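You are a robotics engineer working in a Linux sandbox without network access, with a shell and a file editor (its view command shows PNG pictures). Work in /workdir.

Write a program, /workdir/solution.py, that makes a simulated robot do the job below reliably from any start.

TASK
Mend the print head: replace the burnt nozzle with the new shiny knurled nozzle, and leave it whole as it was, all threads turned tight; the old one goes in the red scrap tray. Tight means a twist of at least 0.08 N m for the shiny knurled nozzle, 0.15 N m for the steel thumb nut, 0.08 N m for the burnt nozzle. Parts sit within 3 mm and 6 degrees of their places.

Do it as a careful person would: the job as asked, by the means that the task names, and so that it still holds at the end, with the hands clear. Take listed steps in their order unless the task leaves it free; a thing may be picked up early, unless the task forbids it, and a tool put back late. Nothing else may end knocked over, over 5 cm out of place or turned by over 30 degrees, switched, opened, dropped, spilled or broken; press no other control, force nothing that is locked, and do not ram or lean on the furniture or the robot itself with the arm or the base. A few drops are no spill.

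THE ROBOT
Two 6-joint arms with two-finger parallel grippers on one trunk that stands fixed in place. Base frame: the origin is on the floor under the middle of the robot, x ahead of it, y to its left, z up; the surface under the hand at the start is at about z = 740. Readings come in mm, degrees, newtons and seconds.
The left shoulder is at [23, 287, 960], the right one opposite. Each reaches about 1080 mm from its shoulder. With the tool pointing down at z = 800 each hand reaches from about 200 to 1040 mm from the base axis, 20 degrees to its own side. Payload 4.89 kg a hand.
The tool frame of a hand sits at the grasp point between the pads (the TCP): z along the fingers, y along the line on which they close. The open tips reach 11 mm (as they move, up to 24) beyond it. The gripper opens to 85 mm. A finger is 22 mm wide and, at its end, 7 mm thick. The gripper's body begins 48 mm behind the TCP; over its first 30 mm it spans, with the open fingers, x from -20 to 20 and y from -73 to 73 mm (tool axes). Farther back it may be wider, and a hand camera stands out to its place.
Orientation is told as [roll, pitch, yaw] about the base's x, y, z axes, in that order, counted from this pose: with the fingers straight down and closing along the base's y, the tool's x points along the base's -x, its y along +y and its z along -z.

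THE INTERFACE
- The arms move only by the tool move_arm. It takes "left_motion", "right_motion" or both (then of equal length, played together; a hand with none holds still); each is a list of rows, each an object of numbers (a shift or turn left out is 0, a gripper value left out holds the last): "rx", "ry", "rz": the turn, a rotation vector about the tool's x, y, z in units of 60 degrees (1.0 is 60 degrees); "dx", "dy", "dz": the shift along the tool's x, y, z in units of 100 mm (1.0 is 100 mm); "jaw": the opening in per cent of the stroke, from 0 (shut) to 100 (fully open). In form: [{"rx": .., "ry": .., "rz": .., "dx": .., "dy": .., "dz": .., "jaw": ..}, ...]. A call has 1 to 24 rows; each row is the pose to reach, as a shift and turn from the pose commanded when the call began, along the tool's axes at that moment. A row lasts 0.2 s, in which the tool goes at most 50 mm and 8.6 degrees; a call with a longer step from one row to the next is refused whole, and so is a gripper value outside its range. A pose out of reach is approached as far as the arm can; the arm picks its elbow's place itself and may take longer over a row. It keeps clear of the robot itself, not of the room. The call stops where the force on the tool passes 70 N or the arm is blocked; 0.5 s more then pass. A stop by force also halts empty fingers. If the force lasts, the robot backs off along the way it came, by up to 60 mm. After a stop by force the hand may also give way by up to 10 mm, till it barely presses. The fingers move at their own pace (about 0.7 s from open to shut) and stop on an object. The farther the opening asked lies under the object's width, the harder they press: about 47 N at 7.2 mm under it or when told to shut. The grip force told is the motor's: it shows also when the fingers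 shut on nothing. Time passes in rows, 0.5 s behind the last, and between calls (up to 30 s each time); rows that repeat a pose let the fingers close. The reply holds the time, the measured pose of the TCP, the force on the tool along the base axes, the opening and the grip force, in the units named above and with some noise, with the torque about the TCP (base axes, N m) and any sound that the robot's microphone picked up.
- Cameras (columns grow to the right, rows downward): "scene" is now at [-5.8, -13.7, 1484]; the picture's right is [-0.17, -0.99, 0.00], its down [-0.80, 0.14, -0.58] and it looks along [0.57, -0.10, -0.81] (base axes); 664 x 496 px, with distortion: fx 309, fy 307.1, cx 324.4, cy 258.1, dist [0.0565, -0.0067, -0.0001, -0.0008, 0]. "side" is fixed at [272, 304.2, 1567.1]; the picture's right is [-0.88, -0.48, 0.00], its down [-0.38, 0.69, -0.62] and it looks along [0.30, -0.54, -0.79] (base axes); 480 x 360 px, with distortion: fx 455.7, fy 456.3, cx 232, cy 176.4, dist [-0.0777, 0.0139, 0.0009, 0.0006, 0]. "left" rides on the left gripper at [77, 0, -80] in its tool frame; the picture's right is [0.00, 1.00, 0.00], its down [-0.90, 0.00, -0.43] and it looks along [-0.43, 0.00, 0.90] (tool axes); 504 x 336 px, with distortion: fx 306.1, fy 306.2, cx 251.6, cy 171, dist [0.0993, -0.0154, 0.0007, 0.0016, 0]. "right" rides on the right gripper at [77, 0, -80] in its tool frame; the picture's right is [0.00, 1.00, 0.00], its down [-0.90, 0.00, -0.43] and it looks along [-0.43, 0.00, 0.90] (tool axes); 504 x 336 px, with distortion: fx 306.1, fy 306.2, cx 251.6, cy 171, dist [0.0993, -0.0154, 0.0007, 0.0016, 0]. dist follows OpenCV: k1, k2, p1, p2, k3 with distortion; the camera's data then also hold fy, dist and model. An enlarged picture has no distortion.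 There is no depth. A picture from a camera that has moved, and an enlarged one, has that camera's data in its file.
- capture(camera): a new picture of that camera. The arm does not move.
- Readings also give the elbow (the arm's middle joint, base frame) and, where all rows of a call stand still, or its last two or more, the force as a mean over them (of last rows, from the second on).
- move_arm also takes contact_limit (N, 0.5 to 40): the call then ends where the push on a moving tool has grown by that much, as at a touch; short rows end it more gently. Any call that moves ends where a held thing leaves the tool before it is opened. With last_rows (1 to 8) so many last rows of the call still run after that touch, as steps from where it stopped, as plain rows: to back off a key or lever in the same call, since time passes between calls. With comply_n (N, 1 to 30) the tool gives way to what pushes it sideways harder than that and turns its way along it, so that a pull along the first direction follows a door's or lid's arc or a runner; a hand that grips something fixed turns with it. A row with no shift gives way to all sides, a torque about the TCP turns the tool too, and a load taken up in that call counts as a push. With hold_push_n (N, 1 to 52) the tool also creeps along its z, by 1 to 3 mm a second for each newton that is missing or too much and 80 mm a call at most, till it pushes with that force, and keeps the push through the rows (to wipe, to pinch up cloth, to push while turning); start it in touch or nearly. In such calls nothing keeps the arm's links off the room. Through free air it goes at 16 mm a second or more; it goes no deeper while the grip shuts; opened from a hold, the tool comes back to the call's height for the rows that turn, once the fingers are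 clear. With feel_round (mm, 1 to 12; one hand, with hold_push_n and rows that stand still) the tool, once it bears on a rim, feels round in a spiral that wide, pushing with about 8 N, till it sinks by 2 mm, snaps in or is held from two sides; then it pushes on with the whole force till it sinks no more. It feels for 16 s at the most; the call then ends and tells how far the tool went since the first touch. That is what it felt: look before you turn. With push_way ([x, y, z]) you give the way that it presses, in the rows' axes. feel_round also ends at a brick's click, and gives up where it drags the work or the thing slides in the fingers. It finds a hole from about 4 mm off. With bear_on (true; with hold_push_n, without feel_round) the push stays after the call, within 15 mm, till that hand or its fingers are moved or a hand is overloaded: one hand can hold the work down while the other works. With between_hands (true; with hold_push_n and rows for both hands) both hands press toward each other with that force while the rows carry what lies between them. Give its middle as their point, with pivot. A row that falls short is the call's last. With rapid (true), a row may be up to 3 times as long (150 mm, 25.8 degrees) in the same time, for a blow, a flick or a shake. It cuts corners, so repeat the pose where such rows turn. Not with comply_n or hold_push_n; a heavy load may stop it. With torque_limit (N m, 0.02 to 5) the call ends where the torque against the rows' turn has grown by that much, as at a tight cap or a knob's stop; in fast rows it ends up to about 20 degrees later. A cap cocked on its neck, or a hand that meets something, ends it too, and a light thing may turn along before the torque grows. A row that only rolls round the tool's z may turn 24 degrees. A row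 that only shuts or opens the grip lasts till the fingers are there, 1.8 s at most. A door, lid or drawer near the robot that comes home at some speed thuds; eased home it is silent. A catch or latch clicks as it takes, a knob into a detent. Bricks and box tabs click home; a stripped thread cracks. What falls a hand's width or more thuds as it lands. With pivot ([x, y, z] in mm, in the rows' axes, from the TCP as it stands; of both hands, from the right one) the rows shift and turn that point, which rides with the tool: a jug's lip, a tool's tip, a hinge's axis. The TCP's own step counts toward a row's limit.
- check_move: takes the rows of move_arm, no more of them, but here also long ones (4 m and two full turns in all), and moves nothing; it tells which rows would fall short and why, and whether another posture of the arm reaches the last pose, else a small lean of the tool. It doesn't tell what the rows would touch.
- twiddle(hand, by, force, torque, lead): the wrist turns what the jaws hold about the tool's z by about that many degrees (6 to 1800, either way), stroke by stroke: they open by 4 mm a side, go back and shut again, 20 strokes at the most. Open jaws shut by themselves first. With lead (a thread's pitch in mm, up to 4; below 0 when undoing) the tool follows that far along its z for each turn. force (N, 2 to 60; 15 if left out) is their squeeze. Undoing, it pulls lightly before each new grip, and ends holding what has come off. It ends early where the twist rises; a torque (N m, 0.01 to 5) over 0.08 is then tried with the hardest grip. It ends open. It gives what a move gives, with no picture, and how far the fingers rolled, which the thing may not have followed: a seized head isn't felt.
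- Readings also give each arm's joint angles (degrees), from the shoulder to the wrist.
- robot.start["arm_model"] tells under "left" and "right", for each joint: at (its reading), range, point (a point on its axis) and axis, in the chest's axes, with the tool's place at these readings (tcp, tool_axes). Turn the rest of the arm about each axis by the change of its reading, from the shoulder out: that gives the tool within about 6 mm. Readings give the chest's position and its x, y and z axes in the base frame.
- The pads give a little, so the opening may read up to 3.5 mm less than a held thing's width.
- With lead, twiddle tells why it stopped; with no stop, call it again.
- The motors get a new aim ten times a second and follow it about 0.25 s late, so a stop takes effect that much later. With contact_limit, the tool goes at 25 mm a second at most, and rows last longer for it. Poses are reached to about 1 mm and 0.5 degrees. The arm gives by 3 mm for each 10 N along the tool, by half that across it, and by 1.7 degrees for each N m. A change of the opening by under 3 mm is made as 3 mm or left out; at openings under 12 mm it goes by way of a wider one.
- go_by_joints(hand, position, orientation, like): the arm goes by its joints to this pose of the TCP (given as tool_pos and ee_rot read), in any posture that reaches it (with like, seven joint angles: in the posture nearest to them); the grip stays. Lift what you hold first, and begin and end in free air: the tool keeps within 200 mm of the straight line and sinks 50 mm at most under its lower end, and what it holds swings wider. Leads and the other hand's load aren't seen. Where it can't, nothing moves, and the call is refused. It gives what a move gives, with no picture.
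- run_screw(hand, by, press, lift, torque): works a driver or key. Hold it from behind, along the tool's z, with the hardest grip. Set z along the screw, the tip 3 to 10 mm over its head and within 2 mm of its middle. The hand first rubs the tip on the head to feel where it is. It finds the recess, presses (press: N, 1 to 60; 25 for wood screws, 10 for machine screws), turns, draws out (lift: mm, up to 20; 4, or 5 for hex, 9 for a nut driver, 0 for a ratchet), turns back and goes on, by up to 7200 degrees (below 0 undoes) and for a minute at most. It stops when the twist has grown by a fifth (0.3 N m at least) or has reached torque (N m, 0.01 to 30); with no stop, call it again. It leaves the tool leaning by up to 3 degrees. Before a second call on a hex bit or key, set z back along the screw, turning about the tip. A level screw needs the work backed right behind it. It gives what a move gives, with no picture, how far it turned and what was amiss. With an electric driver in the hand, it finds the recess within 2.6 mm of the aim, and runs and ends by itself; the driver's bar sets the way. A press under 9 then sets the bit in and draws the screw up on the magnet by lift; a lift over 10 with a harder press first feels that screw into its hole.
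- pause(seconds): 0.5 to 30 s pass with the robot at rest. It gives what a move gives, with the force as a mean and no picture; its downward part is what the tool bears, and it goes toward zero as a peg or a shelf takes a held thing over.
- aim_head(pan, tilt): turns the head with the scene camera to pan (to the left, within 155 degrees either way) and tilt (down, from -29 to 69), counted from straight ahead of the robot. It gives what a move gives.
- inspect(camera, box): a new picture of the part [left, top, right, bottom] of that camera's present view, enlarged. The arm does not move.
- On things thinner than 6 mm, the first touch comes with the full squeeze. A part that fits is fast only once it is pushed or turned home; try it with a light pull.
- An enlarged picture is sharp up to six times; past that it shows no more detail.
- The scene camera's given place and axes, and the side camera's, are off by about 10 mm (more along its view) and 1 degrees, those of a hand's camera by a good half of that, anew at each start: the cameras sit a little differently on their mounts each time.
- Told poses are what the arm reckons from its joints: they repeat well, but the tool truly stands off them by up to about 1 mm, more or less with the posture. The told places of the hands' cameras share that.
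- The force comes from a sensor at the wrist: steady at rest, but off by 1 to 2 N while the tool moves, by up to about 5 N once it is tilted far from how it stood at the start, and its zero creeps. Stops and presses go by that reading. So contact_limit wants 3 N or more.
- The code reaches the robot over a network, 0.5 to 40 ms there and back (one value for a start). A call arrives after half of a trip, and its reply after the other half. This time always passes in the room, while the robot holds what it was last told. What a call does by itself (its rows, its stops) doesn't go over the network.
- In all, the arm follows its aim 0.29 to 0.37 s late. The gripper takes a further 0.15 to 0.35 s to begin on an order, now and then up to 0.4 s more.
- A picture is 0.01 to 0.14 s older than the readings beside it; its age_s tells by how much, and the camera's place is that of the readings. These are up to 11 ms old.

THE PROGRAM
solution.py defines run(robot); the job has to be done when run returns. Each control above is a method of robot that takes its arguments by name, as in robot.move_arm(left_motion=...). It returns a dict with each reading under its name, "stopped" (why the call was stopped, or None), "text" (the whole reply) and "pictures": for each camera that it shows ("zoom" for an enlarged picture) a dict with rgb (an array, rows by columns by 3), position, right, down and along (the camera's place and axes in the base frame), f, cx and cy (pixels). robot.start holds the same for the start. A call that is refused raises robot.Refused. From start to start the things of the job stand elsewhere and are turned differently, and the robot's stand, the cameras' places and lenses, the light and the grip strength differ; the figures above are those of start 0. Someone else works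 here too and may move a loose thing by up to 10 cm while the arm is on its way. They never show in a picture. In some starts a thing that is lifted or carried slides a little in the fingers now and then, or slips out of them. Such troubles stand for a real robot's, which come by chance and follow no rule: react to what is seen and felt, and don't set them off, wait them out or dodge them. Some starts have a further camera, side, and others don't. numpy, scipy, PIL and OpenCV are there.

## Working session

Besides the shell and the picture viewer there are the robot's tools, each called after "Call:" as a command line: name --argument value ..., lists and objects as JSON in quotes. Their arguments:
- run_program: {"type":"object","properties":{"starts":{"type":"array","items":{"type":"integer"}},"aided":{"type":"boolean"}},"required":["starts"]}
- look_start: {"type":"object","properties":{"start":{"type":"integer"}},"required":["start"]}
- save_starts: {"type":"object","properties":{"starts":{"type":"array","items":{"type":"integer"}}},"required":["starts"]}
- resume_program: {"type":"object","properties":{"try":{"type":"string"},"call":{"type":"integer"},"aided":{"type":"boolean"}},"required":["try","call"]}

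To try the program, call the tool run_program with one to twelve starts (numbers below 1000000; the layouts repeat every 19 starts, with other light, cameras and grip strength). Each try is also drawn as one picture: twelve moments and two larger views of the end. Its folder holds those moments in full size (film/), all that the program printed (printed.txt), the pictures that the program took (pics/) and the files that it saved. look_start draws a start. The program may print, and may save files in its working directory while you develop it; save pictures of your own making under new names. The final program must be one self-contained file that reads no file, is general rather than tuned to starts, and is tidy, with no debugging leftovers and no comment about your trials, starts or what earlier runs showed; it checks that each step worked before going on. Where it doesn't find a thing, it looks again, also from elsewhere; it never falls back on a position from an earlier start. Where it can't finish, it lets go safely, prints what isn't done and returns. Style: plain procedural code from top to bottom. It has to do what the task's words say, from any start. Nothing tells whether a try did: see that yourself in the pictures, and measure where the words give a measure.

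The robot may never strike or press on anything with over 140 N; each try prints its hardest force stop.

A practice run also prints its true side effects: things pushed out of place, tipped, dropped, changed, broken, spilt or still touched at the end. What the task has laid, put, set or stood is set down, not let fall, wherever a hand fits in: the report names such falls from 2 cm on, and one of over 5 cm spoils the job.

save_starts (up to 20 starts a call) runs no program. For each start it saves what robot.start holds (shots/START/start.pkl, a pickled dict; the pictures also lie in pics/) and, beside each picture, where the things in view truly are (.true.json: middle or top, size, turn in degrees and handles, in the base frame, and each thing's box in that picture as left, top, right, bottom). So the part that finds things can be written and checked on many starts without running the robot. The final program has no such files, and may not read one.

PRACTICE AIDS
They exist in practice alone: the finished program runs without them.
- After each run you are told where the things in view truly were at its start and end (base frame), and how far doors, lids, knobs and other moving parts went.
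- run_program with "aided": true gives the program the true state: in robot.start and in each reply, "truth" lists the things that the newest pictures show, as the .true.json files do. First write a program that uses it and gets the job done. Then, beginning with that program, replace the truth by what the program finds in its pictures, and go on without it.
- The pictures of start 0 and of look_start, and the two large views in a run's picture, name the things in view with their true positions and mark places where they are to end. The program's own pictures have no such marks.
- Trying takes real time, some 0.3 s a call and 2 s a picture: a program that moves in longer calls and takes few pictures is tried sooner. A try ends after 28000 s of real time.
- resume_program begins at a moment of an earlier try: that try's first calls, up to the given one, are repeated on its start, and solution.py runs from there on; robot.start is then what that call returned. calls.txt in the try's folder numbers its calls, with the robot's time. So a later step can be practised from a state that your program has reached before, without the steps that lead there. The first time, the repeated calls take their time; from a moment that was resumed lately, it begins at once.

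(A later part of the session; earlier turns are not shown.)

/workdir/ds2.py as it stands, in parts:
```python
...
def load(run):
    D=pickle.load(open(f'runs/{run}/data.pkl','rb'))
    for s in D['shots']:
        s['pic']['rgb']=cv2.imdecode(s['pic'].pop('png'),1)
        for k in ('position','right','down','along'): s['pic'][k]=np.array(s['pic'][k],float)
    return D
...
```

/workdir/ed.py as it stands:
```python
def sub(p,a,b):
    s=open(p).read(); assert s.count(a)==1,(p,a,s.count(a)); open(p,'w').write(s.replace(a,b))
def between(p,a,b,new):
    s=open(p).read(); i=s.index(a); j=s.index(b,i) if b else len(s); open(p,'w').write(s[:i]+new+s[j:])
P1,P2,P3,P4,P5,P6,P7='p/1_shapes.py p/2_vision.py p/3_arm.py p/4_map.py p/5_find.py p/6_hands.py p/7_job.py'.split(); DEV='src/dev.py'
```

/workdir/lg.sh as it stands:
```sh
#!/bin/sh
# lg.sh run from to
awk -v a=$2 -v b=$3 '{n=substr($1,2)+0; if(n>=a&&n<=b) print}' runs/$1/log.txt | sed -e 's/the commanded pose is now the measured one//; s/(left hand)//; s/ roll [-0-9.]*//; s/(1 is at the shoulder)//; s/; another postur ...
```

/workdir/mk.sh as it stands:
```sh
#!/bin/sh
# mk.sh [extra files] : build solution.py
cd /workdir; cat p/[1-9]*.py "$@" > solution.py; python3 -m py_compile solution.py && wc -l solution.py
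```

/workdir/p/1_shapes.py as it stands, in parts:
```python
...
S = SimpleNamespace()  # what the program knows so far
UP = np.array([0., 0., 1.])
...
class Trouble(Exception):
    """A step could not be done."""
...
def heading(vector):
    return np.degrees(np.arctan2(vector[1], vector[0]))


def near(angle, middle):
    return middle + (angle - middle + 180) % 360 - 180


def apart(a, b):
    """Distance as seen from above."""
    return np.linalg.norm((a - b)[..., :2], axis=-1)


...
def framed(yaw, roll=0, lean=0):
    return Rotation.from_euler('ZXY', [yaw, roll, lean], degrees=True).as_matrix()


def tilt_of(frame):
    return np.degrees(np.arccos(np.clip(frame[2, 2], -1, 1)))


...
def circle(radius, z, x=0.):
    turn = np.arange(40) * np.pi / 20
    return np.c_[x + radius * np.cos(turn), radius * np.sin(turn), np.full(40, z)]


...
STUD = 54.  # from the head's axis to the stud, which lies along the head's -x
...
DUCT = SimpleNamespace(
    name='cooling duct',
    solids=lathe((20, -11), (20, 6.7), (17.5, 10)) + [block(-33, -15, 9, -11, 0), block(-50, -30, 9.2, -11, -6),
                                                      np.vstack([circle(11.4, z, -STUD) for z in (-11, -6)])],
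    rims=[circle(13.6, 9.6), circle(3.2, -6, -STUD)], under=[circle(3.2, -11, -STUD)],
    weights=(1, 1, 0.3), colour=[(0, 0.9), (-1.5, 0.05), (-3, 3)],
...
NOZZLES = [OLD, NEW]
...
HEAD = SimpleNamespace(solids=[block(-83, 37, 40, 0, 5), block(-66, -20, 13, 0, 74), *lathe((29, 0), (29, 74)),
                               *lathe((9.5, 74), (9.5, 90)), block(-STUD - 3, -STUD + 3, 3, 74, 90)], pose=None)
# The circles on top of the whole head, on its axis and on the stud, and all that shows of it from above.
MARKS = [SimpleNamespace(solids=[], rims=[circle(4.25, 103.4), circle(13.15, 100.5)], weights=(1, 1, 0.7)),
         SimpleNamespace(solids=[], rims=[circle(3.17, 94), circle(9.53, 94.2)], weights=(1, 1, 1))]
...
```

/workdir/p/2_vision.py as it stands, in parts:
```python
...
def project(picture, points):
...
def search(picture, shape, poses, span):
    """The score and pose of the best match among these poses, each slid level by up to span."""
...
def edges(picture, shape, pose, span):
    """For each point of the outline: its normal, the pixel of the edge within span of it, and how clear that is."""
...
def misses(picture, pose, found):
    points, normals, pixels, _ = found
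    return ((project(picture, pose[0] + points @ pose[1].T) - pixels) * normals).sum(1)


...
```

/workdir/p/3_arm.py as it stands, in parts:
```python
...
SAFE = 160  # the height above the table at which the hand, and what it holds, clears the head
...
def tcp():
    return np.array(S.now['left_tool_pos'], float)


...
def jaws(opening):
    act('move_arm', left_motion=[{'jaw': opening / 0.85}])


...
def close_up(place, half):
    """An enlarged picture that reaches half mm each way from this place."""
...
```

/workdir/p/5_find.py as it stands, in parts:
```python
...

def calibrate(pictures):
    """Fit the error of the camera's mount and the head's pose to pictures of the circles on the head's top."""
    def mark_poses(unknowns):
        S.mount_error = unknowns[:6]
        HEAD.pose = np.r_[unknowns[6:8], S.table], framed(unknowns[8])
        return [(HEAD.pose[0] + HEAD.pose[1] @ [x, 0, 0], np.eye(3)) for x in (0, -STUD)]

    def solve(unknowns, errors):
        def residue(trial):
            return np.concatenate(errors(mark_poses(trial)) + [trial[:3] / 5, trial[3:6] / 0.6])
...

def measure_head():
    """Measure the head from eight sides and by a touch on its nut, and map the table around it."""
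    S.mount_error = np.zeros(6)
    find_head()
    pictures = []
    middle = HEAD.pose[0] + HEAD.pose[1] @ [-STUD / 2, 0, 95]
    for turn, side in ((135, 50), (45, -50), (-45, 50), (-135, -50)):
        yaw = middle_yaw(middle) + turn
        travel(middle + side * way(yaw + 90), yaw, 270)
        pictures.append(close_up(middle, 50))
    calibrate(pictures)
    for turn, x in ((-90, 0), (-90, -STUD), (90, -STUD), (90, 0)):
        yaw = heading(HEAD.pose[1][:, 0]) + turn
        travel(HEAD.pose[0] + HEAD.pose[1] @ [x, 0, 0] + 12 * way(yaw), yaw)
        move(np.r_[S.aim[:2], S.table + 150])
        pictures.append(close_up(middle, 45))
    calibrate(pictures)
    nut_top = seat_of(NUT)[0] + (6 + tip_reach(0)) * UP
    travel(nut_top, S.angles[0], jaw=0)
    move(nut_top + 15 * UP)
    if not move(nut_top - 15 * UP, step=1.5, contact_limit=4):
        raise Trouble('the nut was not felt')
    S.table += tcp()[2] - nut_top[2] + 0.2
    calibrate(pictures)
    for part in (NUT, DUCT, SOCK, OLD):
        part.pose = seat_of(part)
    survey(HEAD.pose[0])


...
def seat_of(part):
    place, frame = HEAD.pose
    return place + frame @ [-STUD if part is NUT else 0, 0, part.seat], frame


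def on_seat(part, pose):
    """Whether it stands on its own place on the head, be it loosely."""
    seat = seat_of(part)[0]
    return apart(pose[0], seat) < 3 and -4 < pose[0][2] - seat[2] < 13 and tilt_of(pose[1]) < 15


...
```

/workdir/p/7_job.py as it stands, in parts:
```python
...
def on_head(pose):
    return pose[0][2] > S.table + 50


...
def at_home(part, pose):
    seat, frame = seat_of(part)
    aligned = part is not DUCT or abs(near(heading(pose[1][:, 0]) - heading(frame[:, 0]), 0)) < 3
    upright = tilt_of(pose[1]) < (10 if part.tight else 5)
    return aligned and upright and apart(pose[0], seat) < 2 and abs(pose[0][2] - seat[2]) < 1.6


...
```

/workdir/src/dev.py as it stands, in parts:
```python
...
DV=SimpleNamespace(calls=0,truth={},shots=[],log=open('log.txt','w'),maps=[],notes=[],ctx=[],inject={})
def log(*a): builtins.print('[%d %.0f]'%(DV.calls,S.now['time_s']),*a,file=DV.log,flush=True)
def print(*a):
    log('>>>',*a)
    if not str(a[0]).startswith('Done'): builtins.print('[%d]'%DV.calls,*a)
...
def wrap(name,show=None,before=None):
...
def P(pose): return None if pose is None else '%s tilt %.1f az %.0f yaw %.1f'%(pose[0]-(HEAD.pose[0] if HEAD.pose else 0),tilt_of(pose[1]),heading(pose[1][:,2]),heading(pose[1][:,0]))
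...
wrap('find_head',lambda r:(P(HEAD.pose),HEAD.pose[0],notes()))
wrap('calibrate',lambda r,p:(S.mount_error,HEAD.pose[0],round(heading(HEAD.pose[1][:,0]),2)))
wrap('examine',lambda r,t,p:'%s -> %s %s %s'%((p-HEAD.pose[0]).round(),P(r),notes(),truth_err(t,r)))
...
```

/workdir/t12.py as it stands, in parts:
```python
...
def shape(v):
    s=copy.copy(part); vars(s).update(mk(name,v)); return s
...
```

View /workdir/m.png

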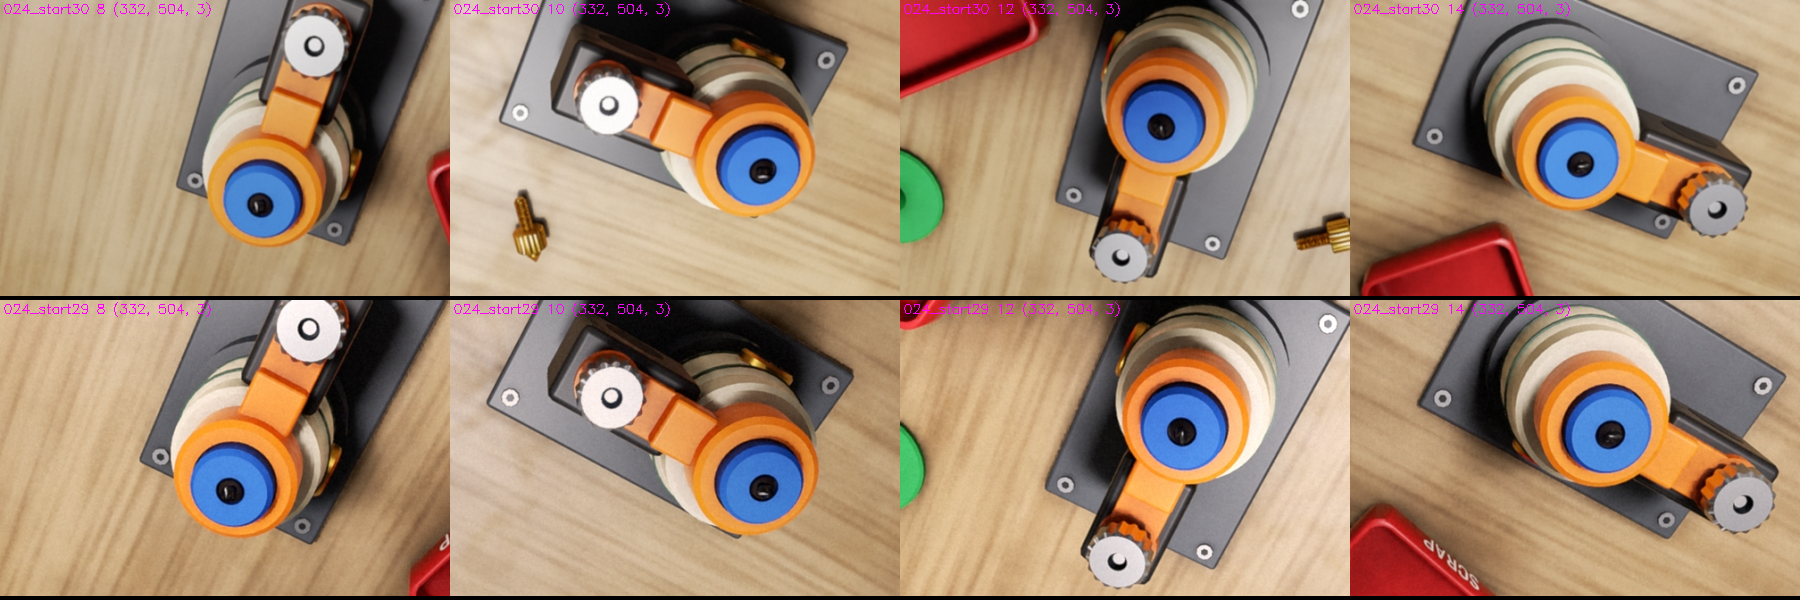

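```bash
cd /workdir && cat > e2.py <<'EOF'
from ed import *
between(P5,"def calibrate","def measure_head",'''def calibrate(pictures, doubt):
    """Fit the error of the camera's mount and the head's pose to pictures of the circles on the head's top,
    which may show up to doubt mm from where they are expected."""
    def mark_poses(unknowns):
        S.mount_error = unknowns[:6]
        HEAD.pose = np.r_[unknowns[6:8], S.table], framed(unknowns[8])
        return [(HEAD.pose[0] + HEAD.pose[1] @ [x, 0, MARK_LEVEL], np.eye(3)) for _ in pictures for x in (0, -STUD)]

    def centre_errors(unknowns):
        poses = mark_poses(unknowns)
        return [(project(picture, pose[0]) - pixel) / 2 for (picture, _), pose, pixel in zip(pairs, poses, centres)]

    def edge_errors(unknowns):
        poses = mark_poses(unknowns)
        return [misses(picture, pose, each) * each[3] / 0.15 for (picture, _), pose, each in zip(pairs, poses, found)]

    def solve(errors, unknowns, loss):
        return least_squares(lambda u: np.concatenate(errors(u) + [u[:3] / 6, u[3:6] / 0.6]), unknowns, loss=loss).x

    unknowns = np.r_[S.mount_error, HEAD.pose[0][:2], heading(HEAD.pose[1][:, 0])]
    pairs = [(picture, mark) for picture in pictures for mark in MARKS]
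    centres = [project(picture, search(picture, mark, [pose], doubt)[1][0])
               for (picture, mark), pose in zip(pairs, mark_poses(unknowns))]
    for loss in ('soft_l1', 'cauchy'):
        unknowns = solve(centre_errors, unknowns, loss)
    for span in (1.2, 0.8, 0.6):
        found = [edges(picture, mark, pose, span) for (picture, mark), pose in zip(pairs, mark_poses(unknowns))]
        unknowns = solve(edge_errors, unknowns, 'cauchy')
    errors = [misses(picture, pose, each) for (picture, _), pose, each in zip(pairs, mark_poses(unknowns), found)]
    if np.median(np.abs(np.concatenate(errors))) > 0.2:
        raise Trouble('the pictures of the head do not agree')


''')
between(P1,"MARKS = [",None,'''MARK_LEVEL = 97.
MARKS = [SimpleNamespace(solids=[], rims=[circle(4.25, 6.4), circle(13.15, 3.5)], weights=(1, 1, 0.7)),
         SimpleNamespace(solids=[], rims=[circle(3.17, -3), circle(9.53, -2.8)], weights=(1, 1, 1))]
WHOLE = SimpleNamespace(solids=[piece + DUCT.seat * UP for piece in DUCT.solids], weights=(1, 1, 0.5),
                        rims=[rim + [x, 0, MARK_LEVEL] for mark, x in zip(MARKS, (0, -STUD)) for rim in mark.rims])


''')
sub(P5,"""        pictures.append(close_up(middle, 50))
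    calibrate(pictures)
""","""        pictures.append(close_up(middle, 68))
    calibrate(pictures, 40)
    middle = HEAD.pose[0] + HEAD.pose[1] @ [-STUD / 2, 0, MARK_LEVEL]
""")
sub(P5,"    middle = HEAD.pose[0] + HEAD.pose[1] @ [-STUD / 2, 0, 95]\n","    middle = HEAD.pose[0] + HEAD.pose[1] @ [-STUD / 2, 0, MARK_LEVEL]\n")
sub(P5,"""        pictures.append(close_up(middle, 45))
    calibrate(pictures)
""","""        pictures.append(close_up(middle, 45))
    calibrate(pictures, 14)
""")
sub(P5,"""    calibrate(pictures)
    for part""","""    calibrate(pictures, 14)
    for part""")
sub(DEV,"wrap('calibrate',lambda r,p:","wrap('calibrate',lambda r,p,d:")
EOF
python3 e2.py && cat > t31.py <<'EOF'
from ds2 import *
import glob,os
for run in ['024_start30','024_start29','024_start20','024_start23','024_start28','024_start27']:
    D=load(run)
    sh=[s for s in D['shots'] if s['tag'].endswith('measure_head') and s['pic']['rgb'].shape[0]!=336]
    true=np.array(D['truth0']['silicone sock']['centre'])
    for k in range(0,min(len(sh),16 if run[-2:] in('30','29') else 4),4):
        g=sh[k:k+4]
        pics=[]
        for s in g:
            pics.append(s['pic'])
        S.mount_error=np.zeros(6); HEAD.pose=g[0]['head']; S.table=740.
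        t=time.time()
        try: calibrate(pics,40); r='ok'
        except Trouble: r='FAIL'
        print(run,g[0]['call'],r,S.mount_error,(HEAD.pose[0]-true)[:2],round(heading(HEAD.pose[1][:,0]),2),'%.1fs'%(time.time()-t))
EOF
timeout 500 python3 t31.py
```

```text
024_start30 8 ok [-8.01 -0.62 -3.86 -0.32  1.    0.29] [1.15 0.64] 89.96 2.0s
024_start30 23 ok [-7.74  1.92 -3.48 -0.84  1.    0.52] [1.06 0.69] 90.15 1.8s
024_start30 38 ok [-8.9   0.73 -3.48 -0.58  0.79  0.43] [0.93 0.63] 90.15 1.9s
024_start30 53 ok [-9.03  1.64 -3.45 -0.79  0.78  0.33] [1.16 0.74] 90.02 1.9s
024_start29 8 ok [-9.95 -1.07 13.4  -0.69  0.71  0.03] [-0.54  1.15] 89.91 1.7s
024_start29 23 ok [-10.65   0.76  13.64  -1.12   0.53   0.23] [-0.45  1.01] 90.09 1.8s
024_start29 38 ok [-10.79   1.44  13.69  -1.26   0.49   0.13] [-0.44  1.19] 90.02 1.9s
024_start29 53 ok [-10.55  -0.19  13.83  -0.87   0.56   0.09] [-0.36  1.19] 89.99 2.1s
024_start20 8 ok [ 0.37  3.42  4.16 -0.04 -0.24 -0.7 ] [1.13 0.4 ] 89.98 1.8s
024_start23 8 ok [ -2.38   3.15 -10.14  -0.75   0.95   0.71] [ 1.13 -1.43] 89.91 1.7s
024_start28 8 ok [ -0.48   2.02 -12.32  -0.44  -0.64  -0.34] [0.53 1.21] 90.03 1.8s
024_start27 8 ok [-4.18  4.5  -0.4  -0.36  0.2  -0.34] [-1.17 -0.36] 89.91 2.0s
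```

```bash
cd /workdir && ./lg.sh 024_start27 255 400 170 | grep -v twiddle; echo; ./lg.sh 024_start24 300 432 170 | grep -v twiddle
```

```text
[260 925] examine:duct [0. -23. 74.] -> [-0.07 -0.02 86.15] tilt 0.8 az 44 yaw 89.5 q[0.42 0.36] err [-0.39 -0.16 2.08] tt 0
[260 925] >>> Done: put on the duct.
[265 940] examine:nut [89. -44. -1.] -> [89.52 -44.16 8.57] tilt 2.6 az -178 yaw 1.5 q[0.53 0.38 0.24] err [0.49 -0.59 0.27] tt 0
[266 940] first_in_reach score 14.3 hand [89.52 -44.16 30.96] angles [-60. 0. 0.] [-0. -0. -22.39] pitch -1.2 yaw 61.5
[270 947] still_there:nut True q[0.56] err [0.91 -0.37 0.27] tt 0
[275 955] move_arm stopped in row 2 : the held thing left the tool; F [1.1, -0.2, -0.7] M -0.01 w 0.0 z 806.3
[275 955] >>> Could not screw on the nut: stopped in row 2 : the held thing left the tool; .
[280 962] examine:nut [90. -44. 0.] -> None q[] 
[288 975] survey [0.1 -0.3 5.26]
[288 975] likely_places:nut ([[106.0, -2.0], [38.0, -6.0], [20.0, -80.0], [-28.0, 38.0], [32.0, 36.0]], 'true', array([89., -44., 17.]))
[293 987] examine:nut [106. -2. 0.] -> [112.87 -6.37 5.9 ] tilt 178.2 az 63 yaw 179.7 q[0.32 0.38 0.24] err [23.75 37.15 -9.4 ] tt 1
[294 987] first_in_reach score 47.9 hand [110.83 -17.91 26.56] angles [80. 0. -35.] [-2.25 0. -23.64] pitch -146.7 yaw 98.4
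[299 999] still_there:nut True q[0.57] err [23.42 37.76 -9.4 ] tt 1
[304 1007] pick_up:nut [-2.04 -0. -23.1 ] pitch -146.7 yaw 98.4 w 22.0 q[] err [0.5 0.03 0.12] tt 180
[308 1011] check_hold True [-2.04 0. -23.1 ] pitch -146.4 yaw 98.3 w 21.7 gf 56 q[0.58 0.58] err [-0.62 0.21 -0.45] tt 145
[309 1011] first_in_reach score 46.2 hand [-41.63 92. 21.58] angles [0. 0. 56.4] 
[314 1027] move_arm stopped in row 5 : touch F [1.3, -1.6, -0.3] M -0.15 w 21.1 z 762.6
[314 1027] release nut low 0.8 at [-61.77 146.19 -76.65]
[322 1041] examine:nut [-60. 92. 1.] -> [-62.19 93.77 10.58] tilt 90.3 az 179 yaw 62.6 q[0.23 0.23 0.49] err [0.22 -0.68 -0.21] tt 90
[323 1041] first_in_reach score 21.0 hand [-75.19 93.99 26.98] angles [-0.96 0. -35. ] [1.25 0. -20.89] pitch -55.3 yaw 179.0
[327 1050] still_there:nut True q[0.54] err [1.19 -0.29 -0.21] tt 90
[332 1058] pick_up:nut [1.3 -0. -21.32] pitch -55.3 yaw 179.0 w 21.7 q[] err [1.21 -0.03 -0.81] tt 90
[336 1062] check_hold True [1.3 -0. -21.32] pitch -54.4 yaw 176.3 w 21.7 gf 55 q[0.57 0.57] err [1.29 -0.35 -0.7 ] tt 55
[337 1062] first_in_reach score 46.6 hand [-65.42 94. 22.78] angles [0. 0. 54.4] 
[342 1077] move_arm stopped in row 5 : touch F [1.1, -1.2, 0.7] M -0.1 w 21.7 z 763.0
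[342 1077] release nut low 0.1 at [-81.48 148.06 -78.64]
[351 1095] examine:nut [-81. 94. 0.] -> [-81.62 93.94 8.52] tilt 1.8 az -145 yaw 4.3 q[0.41 0.35 0.23] err [-0.68 -0.46 0.22] tt 0
[352 1095] first_in_reach score 14.8 hand [-81.62 93.94 30.91] angles [60. 0. 0.] [-0. -0. -22.39] pitch -1.7 yaw -55.7
[357 1107] still_there:nut True q[0.55] err [-0.28 0.08 0.22] tt 0
[362 1114] pick_up:nut [0.53 -0. -22.48] pitch -1.7 yaw -55.7 w 21.7 q[] err [0.51 -0.46 -0.38] tt 0
[367 1121] check_hold True [0.53 0. -22.48] pitch -0.0 yaw -55.5 w 21.7 gf 56 q[0.62 0.62] err [0.2 -0.46 -0.58] tt 0
[369 1125] move_arm stopped in row 7 : touch F [1.4, -0.6, 0.8] M -0.01 w 21.7 z 856.3
[369 1125] release nut low 84.5 at [0.5 -0.07 5.62]
[381 1302] proof 0.3 21.1
[382 1303] tighten:nut 
[387 1311] examine:nut [0. -54. 79.] -> [-0.13 -54.24 88.27] tilt 2.2 az 90 yaw -0.0 q[0.53 0.36 0.29] err [-0.22 -0.73 0.97] tt 0
[387 1311] >>> Done: screw on the nut.
[391 1319] examine:burnt nozzle [-87. 6. 5.] -> [-87.17 6.05 24.91] tilt 1.5 az -178 yaw -9.3 q[0.31 0.61] err [-0.16 -0.38 -0.14] tt 0
[395 1324] examine:scrap tray [-88. 6. 0.] -> [-88.34 5.61 13.61] tilt 2.3 az -54 yaw 174.1 q[0.50] err [0.55 -0.81 1.31] tt 0
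[395 1324] >>> Done: see that the burnt nozzle lies in the scrap tray.

[301 939] examine:duct [0. -23. 74.] -> [-0.2 -0.37 86.16] tilt 1.3 az -1 yaw 90.4 q[0.50 0.35 0.20] err [-0.18 -0.26 1.95] tt 0
[301 939] >>> Done: put on the duct.
[305 950] examine:nut [15. -131. -0.] -> [14.81 -131.42 9.24] tilt 3.9 az -87 yaw -1.9 q[0.56 0.30 0.29] err [-0.33 0.49 1.04] tt 0
[306 950] first_in_reach score 15.4 hand [14.81 -131.42 31.63] angles [-40. 0. 0.] [-0. -0. -22.39] pitch 2.6 yaw 38.1
[310 956] still_there:nut False q[0.08] err [60.67 53.49 1.04] tt 0
[310 956] >>> Could not screw on the nut: the nut is no longer where it was.
[315 962] examine:nut [15. -131. -0.] -> None q[] 
[323 976] survey [0.11 -0.25 5.35]
[323 976] likely_places:nut ([[-64.0, -200.0], [34.0, -22.0], [22.0, -78.0], [32.0, 36.0], [-32.0, 36.0]], 'true', array([-61., -197., 7.]))
[328 987] examine:nut [-64. -200. 0.] -> [-60.52 -196.62 9.23] tilt 4.2 az -94 yaw -4.5 q[0.57 0.38 0.27] err [0.35 0.3 1.03] tt 0
[329 987] first_in_reach score 10.7 hand [-60.52 -196.62 31.62] angles [-80. 0. 0.] [-0. -0. -22.39] pitch 4.1 yaw 75.5
[333 994] still_there:nut True q[0.54] err [0.36 -0.02 1.03] tt 0
[338 1001] pick_up:nut [0.23 0. -22.47] pitch 4.1 yaw 75.5 w 22.1 q[] err [0.04 -0.42 0.13] tt 0
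[339 1002] move_arm heard: thud | stopped in row 4 : the held thing left the tool; F [0.2, -0.8, 0.1] M -0.01 w 0.0 z 900.0
[339 1002] >>> Could not screw on the nut: stopped in row 4 : the held thing left the tool; .
[345 1010] examine:nut [-60. -197. 0.] -> None q[0.20 0.22 0.15] 
[353 1022] survey [0.11 -0.25 5.35]
[353 1022] likely_places:nut ([[46.0, -126.0], [38.0, -12.0], [32.0, 36.0], [-32.0, 36.0], [-32.0, -36.0]], 'true', array([52., -130., 7.]))
[357 1031] examine:nut [46. -126. 0.] -> [51.94 -129.32 6.53] tilt 178.5 az 48 yaw 179.8 q[0.30 0.37 0.19] err [-0.21 0.47 1.33] tt 180
[358 1031] first_in_reach score 41.4 hand [57.53 -119.65 27.27] angles [-120. 0. -35.] [-2.75 0. -23.39] pitch -143.5 yaw -65.4
[362 1037] still_there:nut True q[0.54] err [0.2 0.67 1.33] tt 180
[367 1045] pick_up:nut [-2.83 -0. -23. ] pitch -143.5 yaw -65.4 w 21.6 q[] err [0.18 0.46 1.28] tt 180
[371 1049] check_hold True [-2.83 0. -23. ] pitch -145.9 yaw -64.9 w 21.6 gf 55 q[0.62 0.64] err [0.67 0.38 1.13] tt 145
[372 1049] first_in_reach score 35.7 hand [90. -65.37 21.05] angles [90. 0. 55.87] 
[377 1066] move_arm stopped in row 21 : touch F [2.9, 0.0, 1.9] M -0.22 w 21.6 z 767.0
[377 1066] release nut low 5.6 at [90.67 -32.41 -71.93]
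[385 1079] examine:nut [91. -85. 6.] -> [94.07 -65.88 9.63] tilt 2.9 az -30 yaw -6.3 q[0.58 0.29 0.20] err [-0.13 -0.02 1.44] tt 0
[386 1079] first_in_reach score 15.0 hand [94.07 -65.88 32.03] angles [20. 0. 0.] [-0. -0. -22.39] pitch 1.9 yaw -26.3
[390 1086] still_there:nut True q[0.58] err [-0.13 0.07 1.44] tt 0
[395 1094] pick_up:nut [-0.22 -0. -22.87] pitch 1.9 yaw -26.3 w 21.1 q[] err [-0.6 0.29 1.13] tt 0
[400 1099] check_hold True [-0.22 -0. -22.87] pitch -0.8 yaw -26.5 w 21.1 gf 55 q[0.61 0.61] err [0.01 -0.15 0.63] tt 1
[402 1102] move_arm stopped in row 7 : touch F [-0.1, 0.7, 1.6] M 0.0 w 21.1 z 857.7
[402 1102] release nut low 85.4 at [-0.32 0.37 6.53]
[414 1271] proof 0.34 21.1
[415 1272] proof 0.43 21.6
[416 1273] tighten:nut 
[421 1281] examine:nut [0. -54. 79.] -> [0.13 -54.07 88. ] tilt 3.0 az 83 yaw 1.8 q[0.55 0.38 0.26] err [-0.01 -0.33 0.8 ] tt 0
[421 1281] >>> Done: screw on the nut.
[425 1289] examine:burnt nozzle [-90. 45. 5.] -> [-90.34 45.47 25.31] tilt 1.0 az -174 yaw -10.7 q[0.32 0.63] err [-0.4 -0.71 1.36] tt 0
[429 1294] examine:scrap tray [-90. 45. -1.] -> [-88.97 44.49 9.13] tilt 1.3 az -98 yaw 166.9 q[0.38] err [1.9 -0.69 -3.07] tt 0
[429 1294] >>> Done: see that the burnt nozzle lies in the scrap tray.
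```

```bash
cd /workdir && cat > st.py <<'EOF'
import re,sys,glob,numpy as np,collections
runs=[r for p in sys.argv[1:] for r in sorted(glob.glob('runs/%s*'%p))]
H=collections.defaultdict(list); Q=collections.defaultdict(list); E=collections.defaultdict(list); P=collections.defaultdict(list); R=collections.defaultdict(list); G=collections.defaultdict(list); CH=collections.defaultdict(list); ST=collections.defaultdict(list)
num=lambda s:[float(x) for x in re.findall(r'-?\d+\.?\d*(?:e-?\d+)?',s)]
for r in runs:
    L=open(r+'/log.txt').read().split('\n'); last=None
    for i,l in enumerate(L):
        m=re.search(r'examine:(.*?) \[.*?\] -> \[(.*?)\] tilt (\S+) az \S+ yaw (\S+) q\[(.*?)\]',l)
        if m:
            n=m[1]; p=num(m[2]); q=max(num(m[5]))
            if p[2]>60: H[n].append([p[0],p[1],p[2],float(m[3]),float(m[4]),q])
            else: Q[n].append(q)
        m=re.search(r'still_there:(.*?) True q\[(.*?)\]',l)
        if m: ST[m[1]].append(float(m[2]))
        m=re.search(r'release (.*?) low (\S+) at \[(.*?)\]',l)
        if m:
            if float(m[2])>50: R[m[1]].append(num(m[3]))
            else: G[m[1]].append(float(m[2]))
        m=re.search(r'tighten:(.*?) *$',l)
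        if m and 'proof' in L[i-1]: P[m[1]].append(num(L[i-1].split('proof')[1])[0])
        m=re.search(r'check_hold (True|False).*?q\[(.+?)\]',l)
        if m and num(m[2]): CH['all'].append(max(num(m[2])))
np.set_printoptions(precision=2,suppress=True,linewidth=200)
for n,v in H.items(): v=np.array(v); print('home',n,len(v),'min',v.min(0),'max',v.max(0))
for n,v in Q.items(): print('loose q',n,len(v),np.sort(v)[:4],np.median(v))
for n,v in ST.items(): print('still q',n,len(v),np.sort(v)[:4],np.median(v))
for n,v in R.items(): v=np.array(v); print('release',n,len(v),v.min(0),v.max(0))
for n,v in G.items(): print('low',n,len(v),min(v),max(v))
for n,v in P.items(): print('proof',n,np.array(v))
print('hold q',np.sort(CH['all'])[:6],np.median(CH['all']))
EOF
python3 st.py 023 024; grep -h -c "feel\|felt" runs/024*/log.txt | tr '\n' ' '; grep -h -i "snap" runs/024*/log.txt | cut -c1-120; grep -h "sock" runs/024*/log.txt | grep pick_up | cut -c1-140
```

```text
home thumb nut 13 min [ -0.34 -54.4   76.68   1.4   -1.4    0.4 ] max [  0.18 -53.89  88.27  17.     8.9    0.55]
home new nozzle 11 min [ -0.47  -0.36  93.74   0.9  -16.9    0.44] max [ 0.13  0.37 95.11  7.   11.9   0.55]
home silicone sock 15 min [-0.22 -0.26 89.93  0.1  -9.3   0.74] max [ 0.22  0.13 90.8   0.4  31.    0.8 ]
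home cooling duct 11 min [-0.71 -0.37 85.03  0.2  89.5   0.42] max [ 0.34  0.66 86.32  2.2  91.6   0.57]
loose q thumb nut 28 [0.33 0.37 0.38 0.41] 0.54
loose q cooling duct 34 [0.38 0.39 0.39 0.39] 0.51
loose q silicone sock 23 [0.73 0.74 0.76 0.77] 0.8
loose q scrap tray 22 [0.34 0.35 0.36 0.36] 0.44
loose q burnt nozzle 22 [0.61 0.61 0.61 0.62] 0.655
loose q new nozzle 22 [0.51 0.52 0.53 0.54] 0.585
still q thumb nut 18 [0.45 0.46 0.47 0.48] 0.535
still q scrap tray 11 [0.36 0.37 0.39 0.42] 0.46
still q new nozzle 21 [0.48 0.5  0.58 0.58] 0.7
still q silicone sock 11 [0.77 0.79 0.81 0.81] 0.82
still q cooling duct 22 [0.37 0.4  0.42 0.43] 0.505
release new nozzle 11 [-0.16 -0.54  3.37] [0.93 1.09 4.99]
release silicone sock 11 [ 0.01 -0.45  0.04] [0.97 0.22 3.95]
release cooling duct 11 [-0.43 -0.28  0.12] [0.5  0.32 1.7 ]
release thumb nut 11 [-0.32 -0.22  4.96] [0.54 0.37 6.99]
low thumb nut 14 -0.6 7.0
low silicone sock 11 -1.8 0.7
low burnt nozzle 11 3.5 5.5
low new nozzle 8 -0.2 3.5
low cooling duct 16 -1.2 1.5
proof new nozzle [0.18 0.14 0.13 0.14 0.22 0.22 0.12 0.15 0.14 0.13 0.14]
proof thumb nut [0.35 0.32 0.36 0.33 0.33 0.31 0.43 0.33 0.3  0.36 0.43]
hold q [-0.03  0.08  0.1   0.18  0.22  0.34] 0.61
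0 0 0 0 0 0 0 0 [212 795]     move_arm heard: snap F [-7.2, 1.9, 31.0] M 0.04 w 10.4 z 867.0
[210 804]     move_arm heard: snap F [-6.6, 3.8, 27.8] M 0.03 w 10.4 z 866.9
[262 863]     move_arm heard: snap F [-7.4, 2.4, 33.4] M -0.01 w 10.3 z 867.2
[238 816]     move_arm heard: snap F [-7.4, 3.7, 32.9] M -0.02 w 9.6 z 867.1
[206 816]     move_arm heard: snap | stopped in row 19 (left hand): touch F [1.2, -0.1, 0.6] M 0.0 w 25.1 z 853.4
[214 800]     move_arm heard: snap F [-9.1, 5.7, 31.2] M 0.02 w 10.4 z 867.1
[335 1037]     move_arm heard: snap F [-6.6, 2.9, 30.6] M 0.0 w 9.2 z 867.4
[200 773] pick_up:silicone sock [  0.4    0.   -19.36] pitch 0.6 roll 0.2 yaw -3.6 w 16.3 q[] err [1.24 0.44 0.69] truetilt 0
[198 781] pick_up:silicone sock [  0.2   -0.   -19.62] pitch -0.0 roll 0.3 yaw 9.5 w 15.7 q[] err [-0.29 -0.26  1.33] truetilt 1
[250 842] pick_up:silicone sock [ -0.19  -0.   -19.75] pitch -0.0 roll 0.2 yaw -8.4 w 15.6 q[] err [-0.13 -0.06  0.7 ] truetilt 0
[226 795] pick_up:silicone sock [  0.    0.  -19.4] pitch 0.8 roll 0.2 yaw -46.9 w 15.9 q[] err [-0.25 -0.24  1.35] truetilt 0
[200 802] pick_up:silicone sock [ -0.69   0.   -19.26] pitch 0.3 roll -0.5 yaw -112.6 w 15.5 q[] err [-0.5  -0.02  1.39] truetilt 0
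[202 778] pick_up:silicone sock [ -0.58  -0.   -19.65] pitch 0.0 roll 0.5 yaw 48.9 w 15.6 q[] err [-0.41 -0.11  1.7 ] truetilt 0
[323 1014] pick_up:silicone sock [ -0.22  -0.   -19.21] pitch -0.1 roll 0.2 yaw -6.6 w 15.6 q[] err [0.66 0.44 0.74] truetilt 0
```

```bash
cd /workdir && cat > e3.py <<'EOF'
from ed import *
between(P7,"def at_home","def put_on",'''def at_home(part, pose):
    seat, frame = seat_of(part)
    aligned = part is not DUCT or abs(near(heading(pose[1][:, 0]) - heading(frame[:, 0]), 0)) < 4
    upright = part.tight or tilt_of(pose[1]) < 5
    return on_seat(part, pose) and aligned and upright and abs(pose[0][2] - seat[2]) < 2.2


''')
EOF
python3 e3.py && cat > src/drop.py <<'EOF'

# ---- practice only: let each part fall once, somewhere on its way
DV.dropped=set(); DV.rng=None
_travel=travel
def travel(place,yaw,height=SAFE,jaw=None):
    if DV.rng is None: DV.rng=np.random.default_rng(int(abs(S.robot.start['left_tool_pos'][0])*10))
    if S.part and S.part.name not in DV.dropped and apart(np.array(place),S.aim)>30 and (DV.rng.random()<0.6 or S.part in NOZZLES or not on_head((S.part.pose[0],0))):
        DV.dropped.add(S.part.name)
        _travel(S.aim+(np.r_[place[:2],S.aim[2]]-S.aim)*DV.rng.uniform(0.15,0.85),S.angles[0])
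        log('INJECT drop',S.part.name,'at',tcp()-HEAD.pose[0])
        jaws(60)
        raise Trouble('injected drop')
    return _travel(place,yaw,height,jaw)
EOF
./mk.sh src/dev.py src/drop.py
```

```text
1307 solution.py
```

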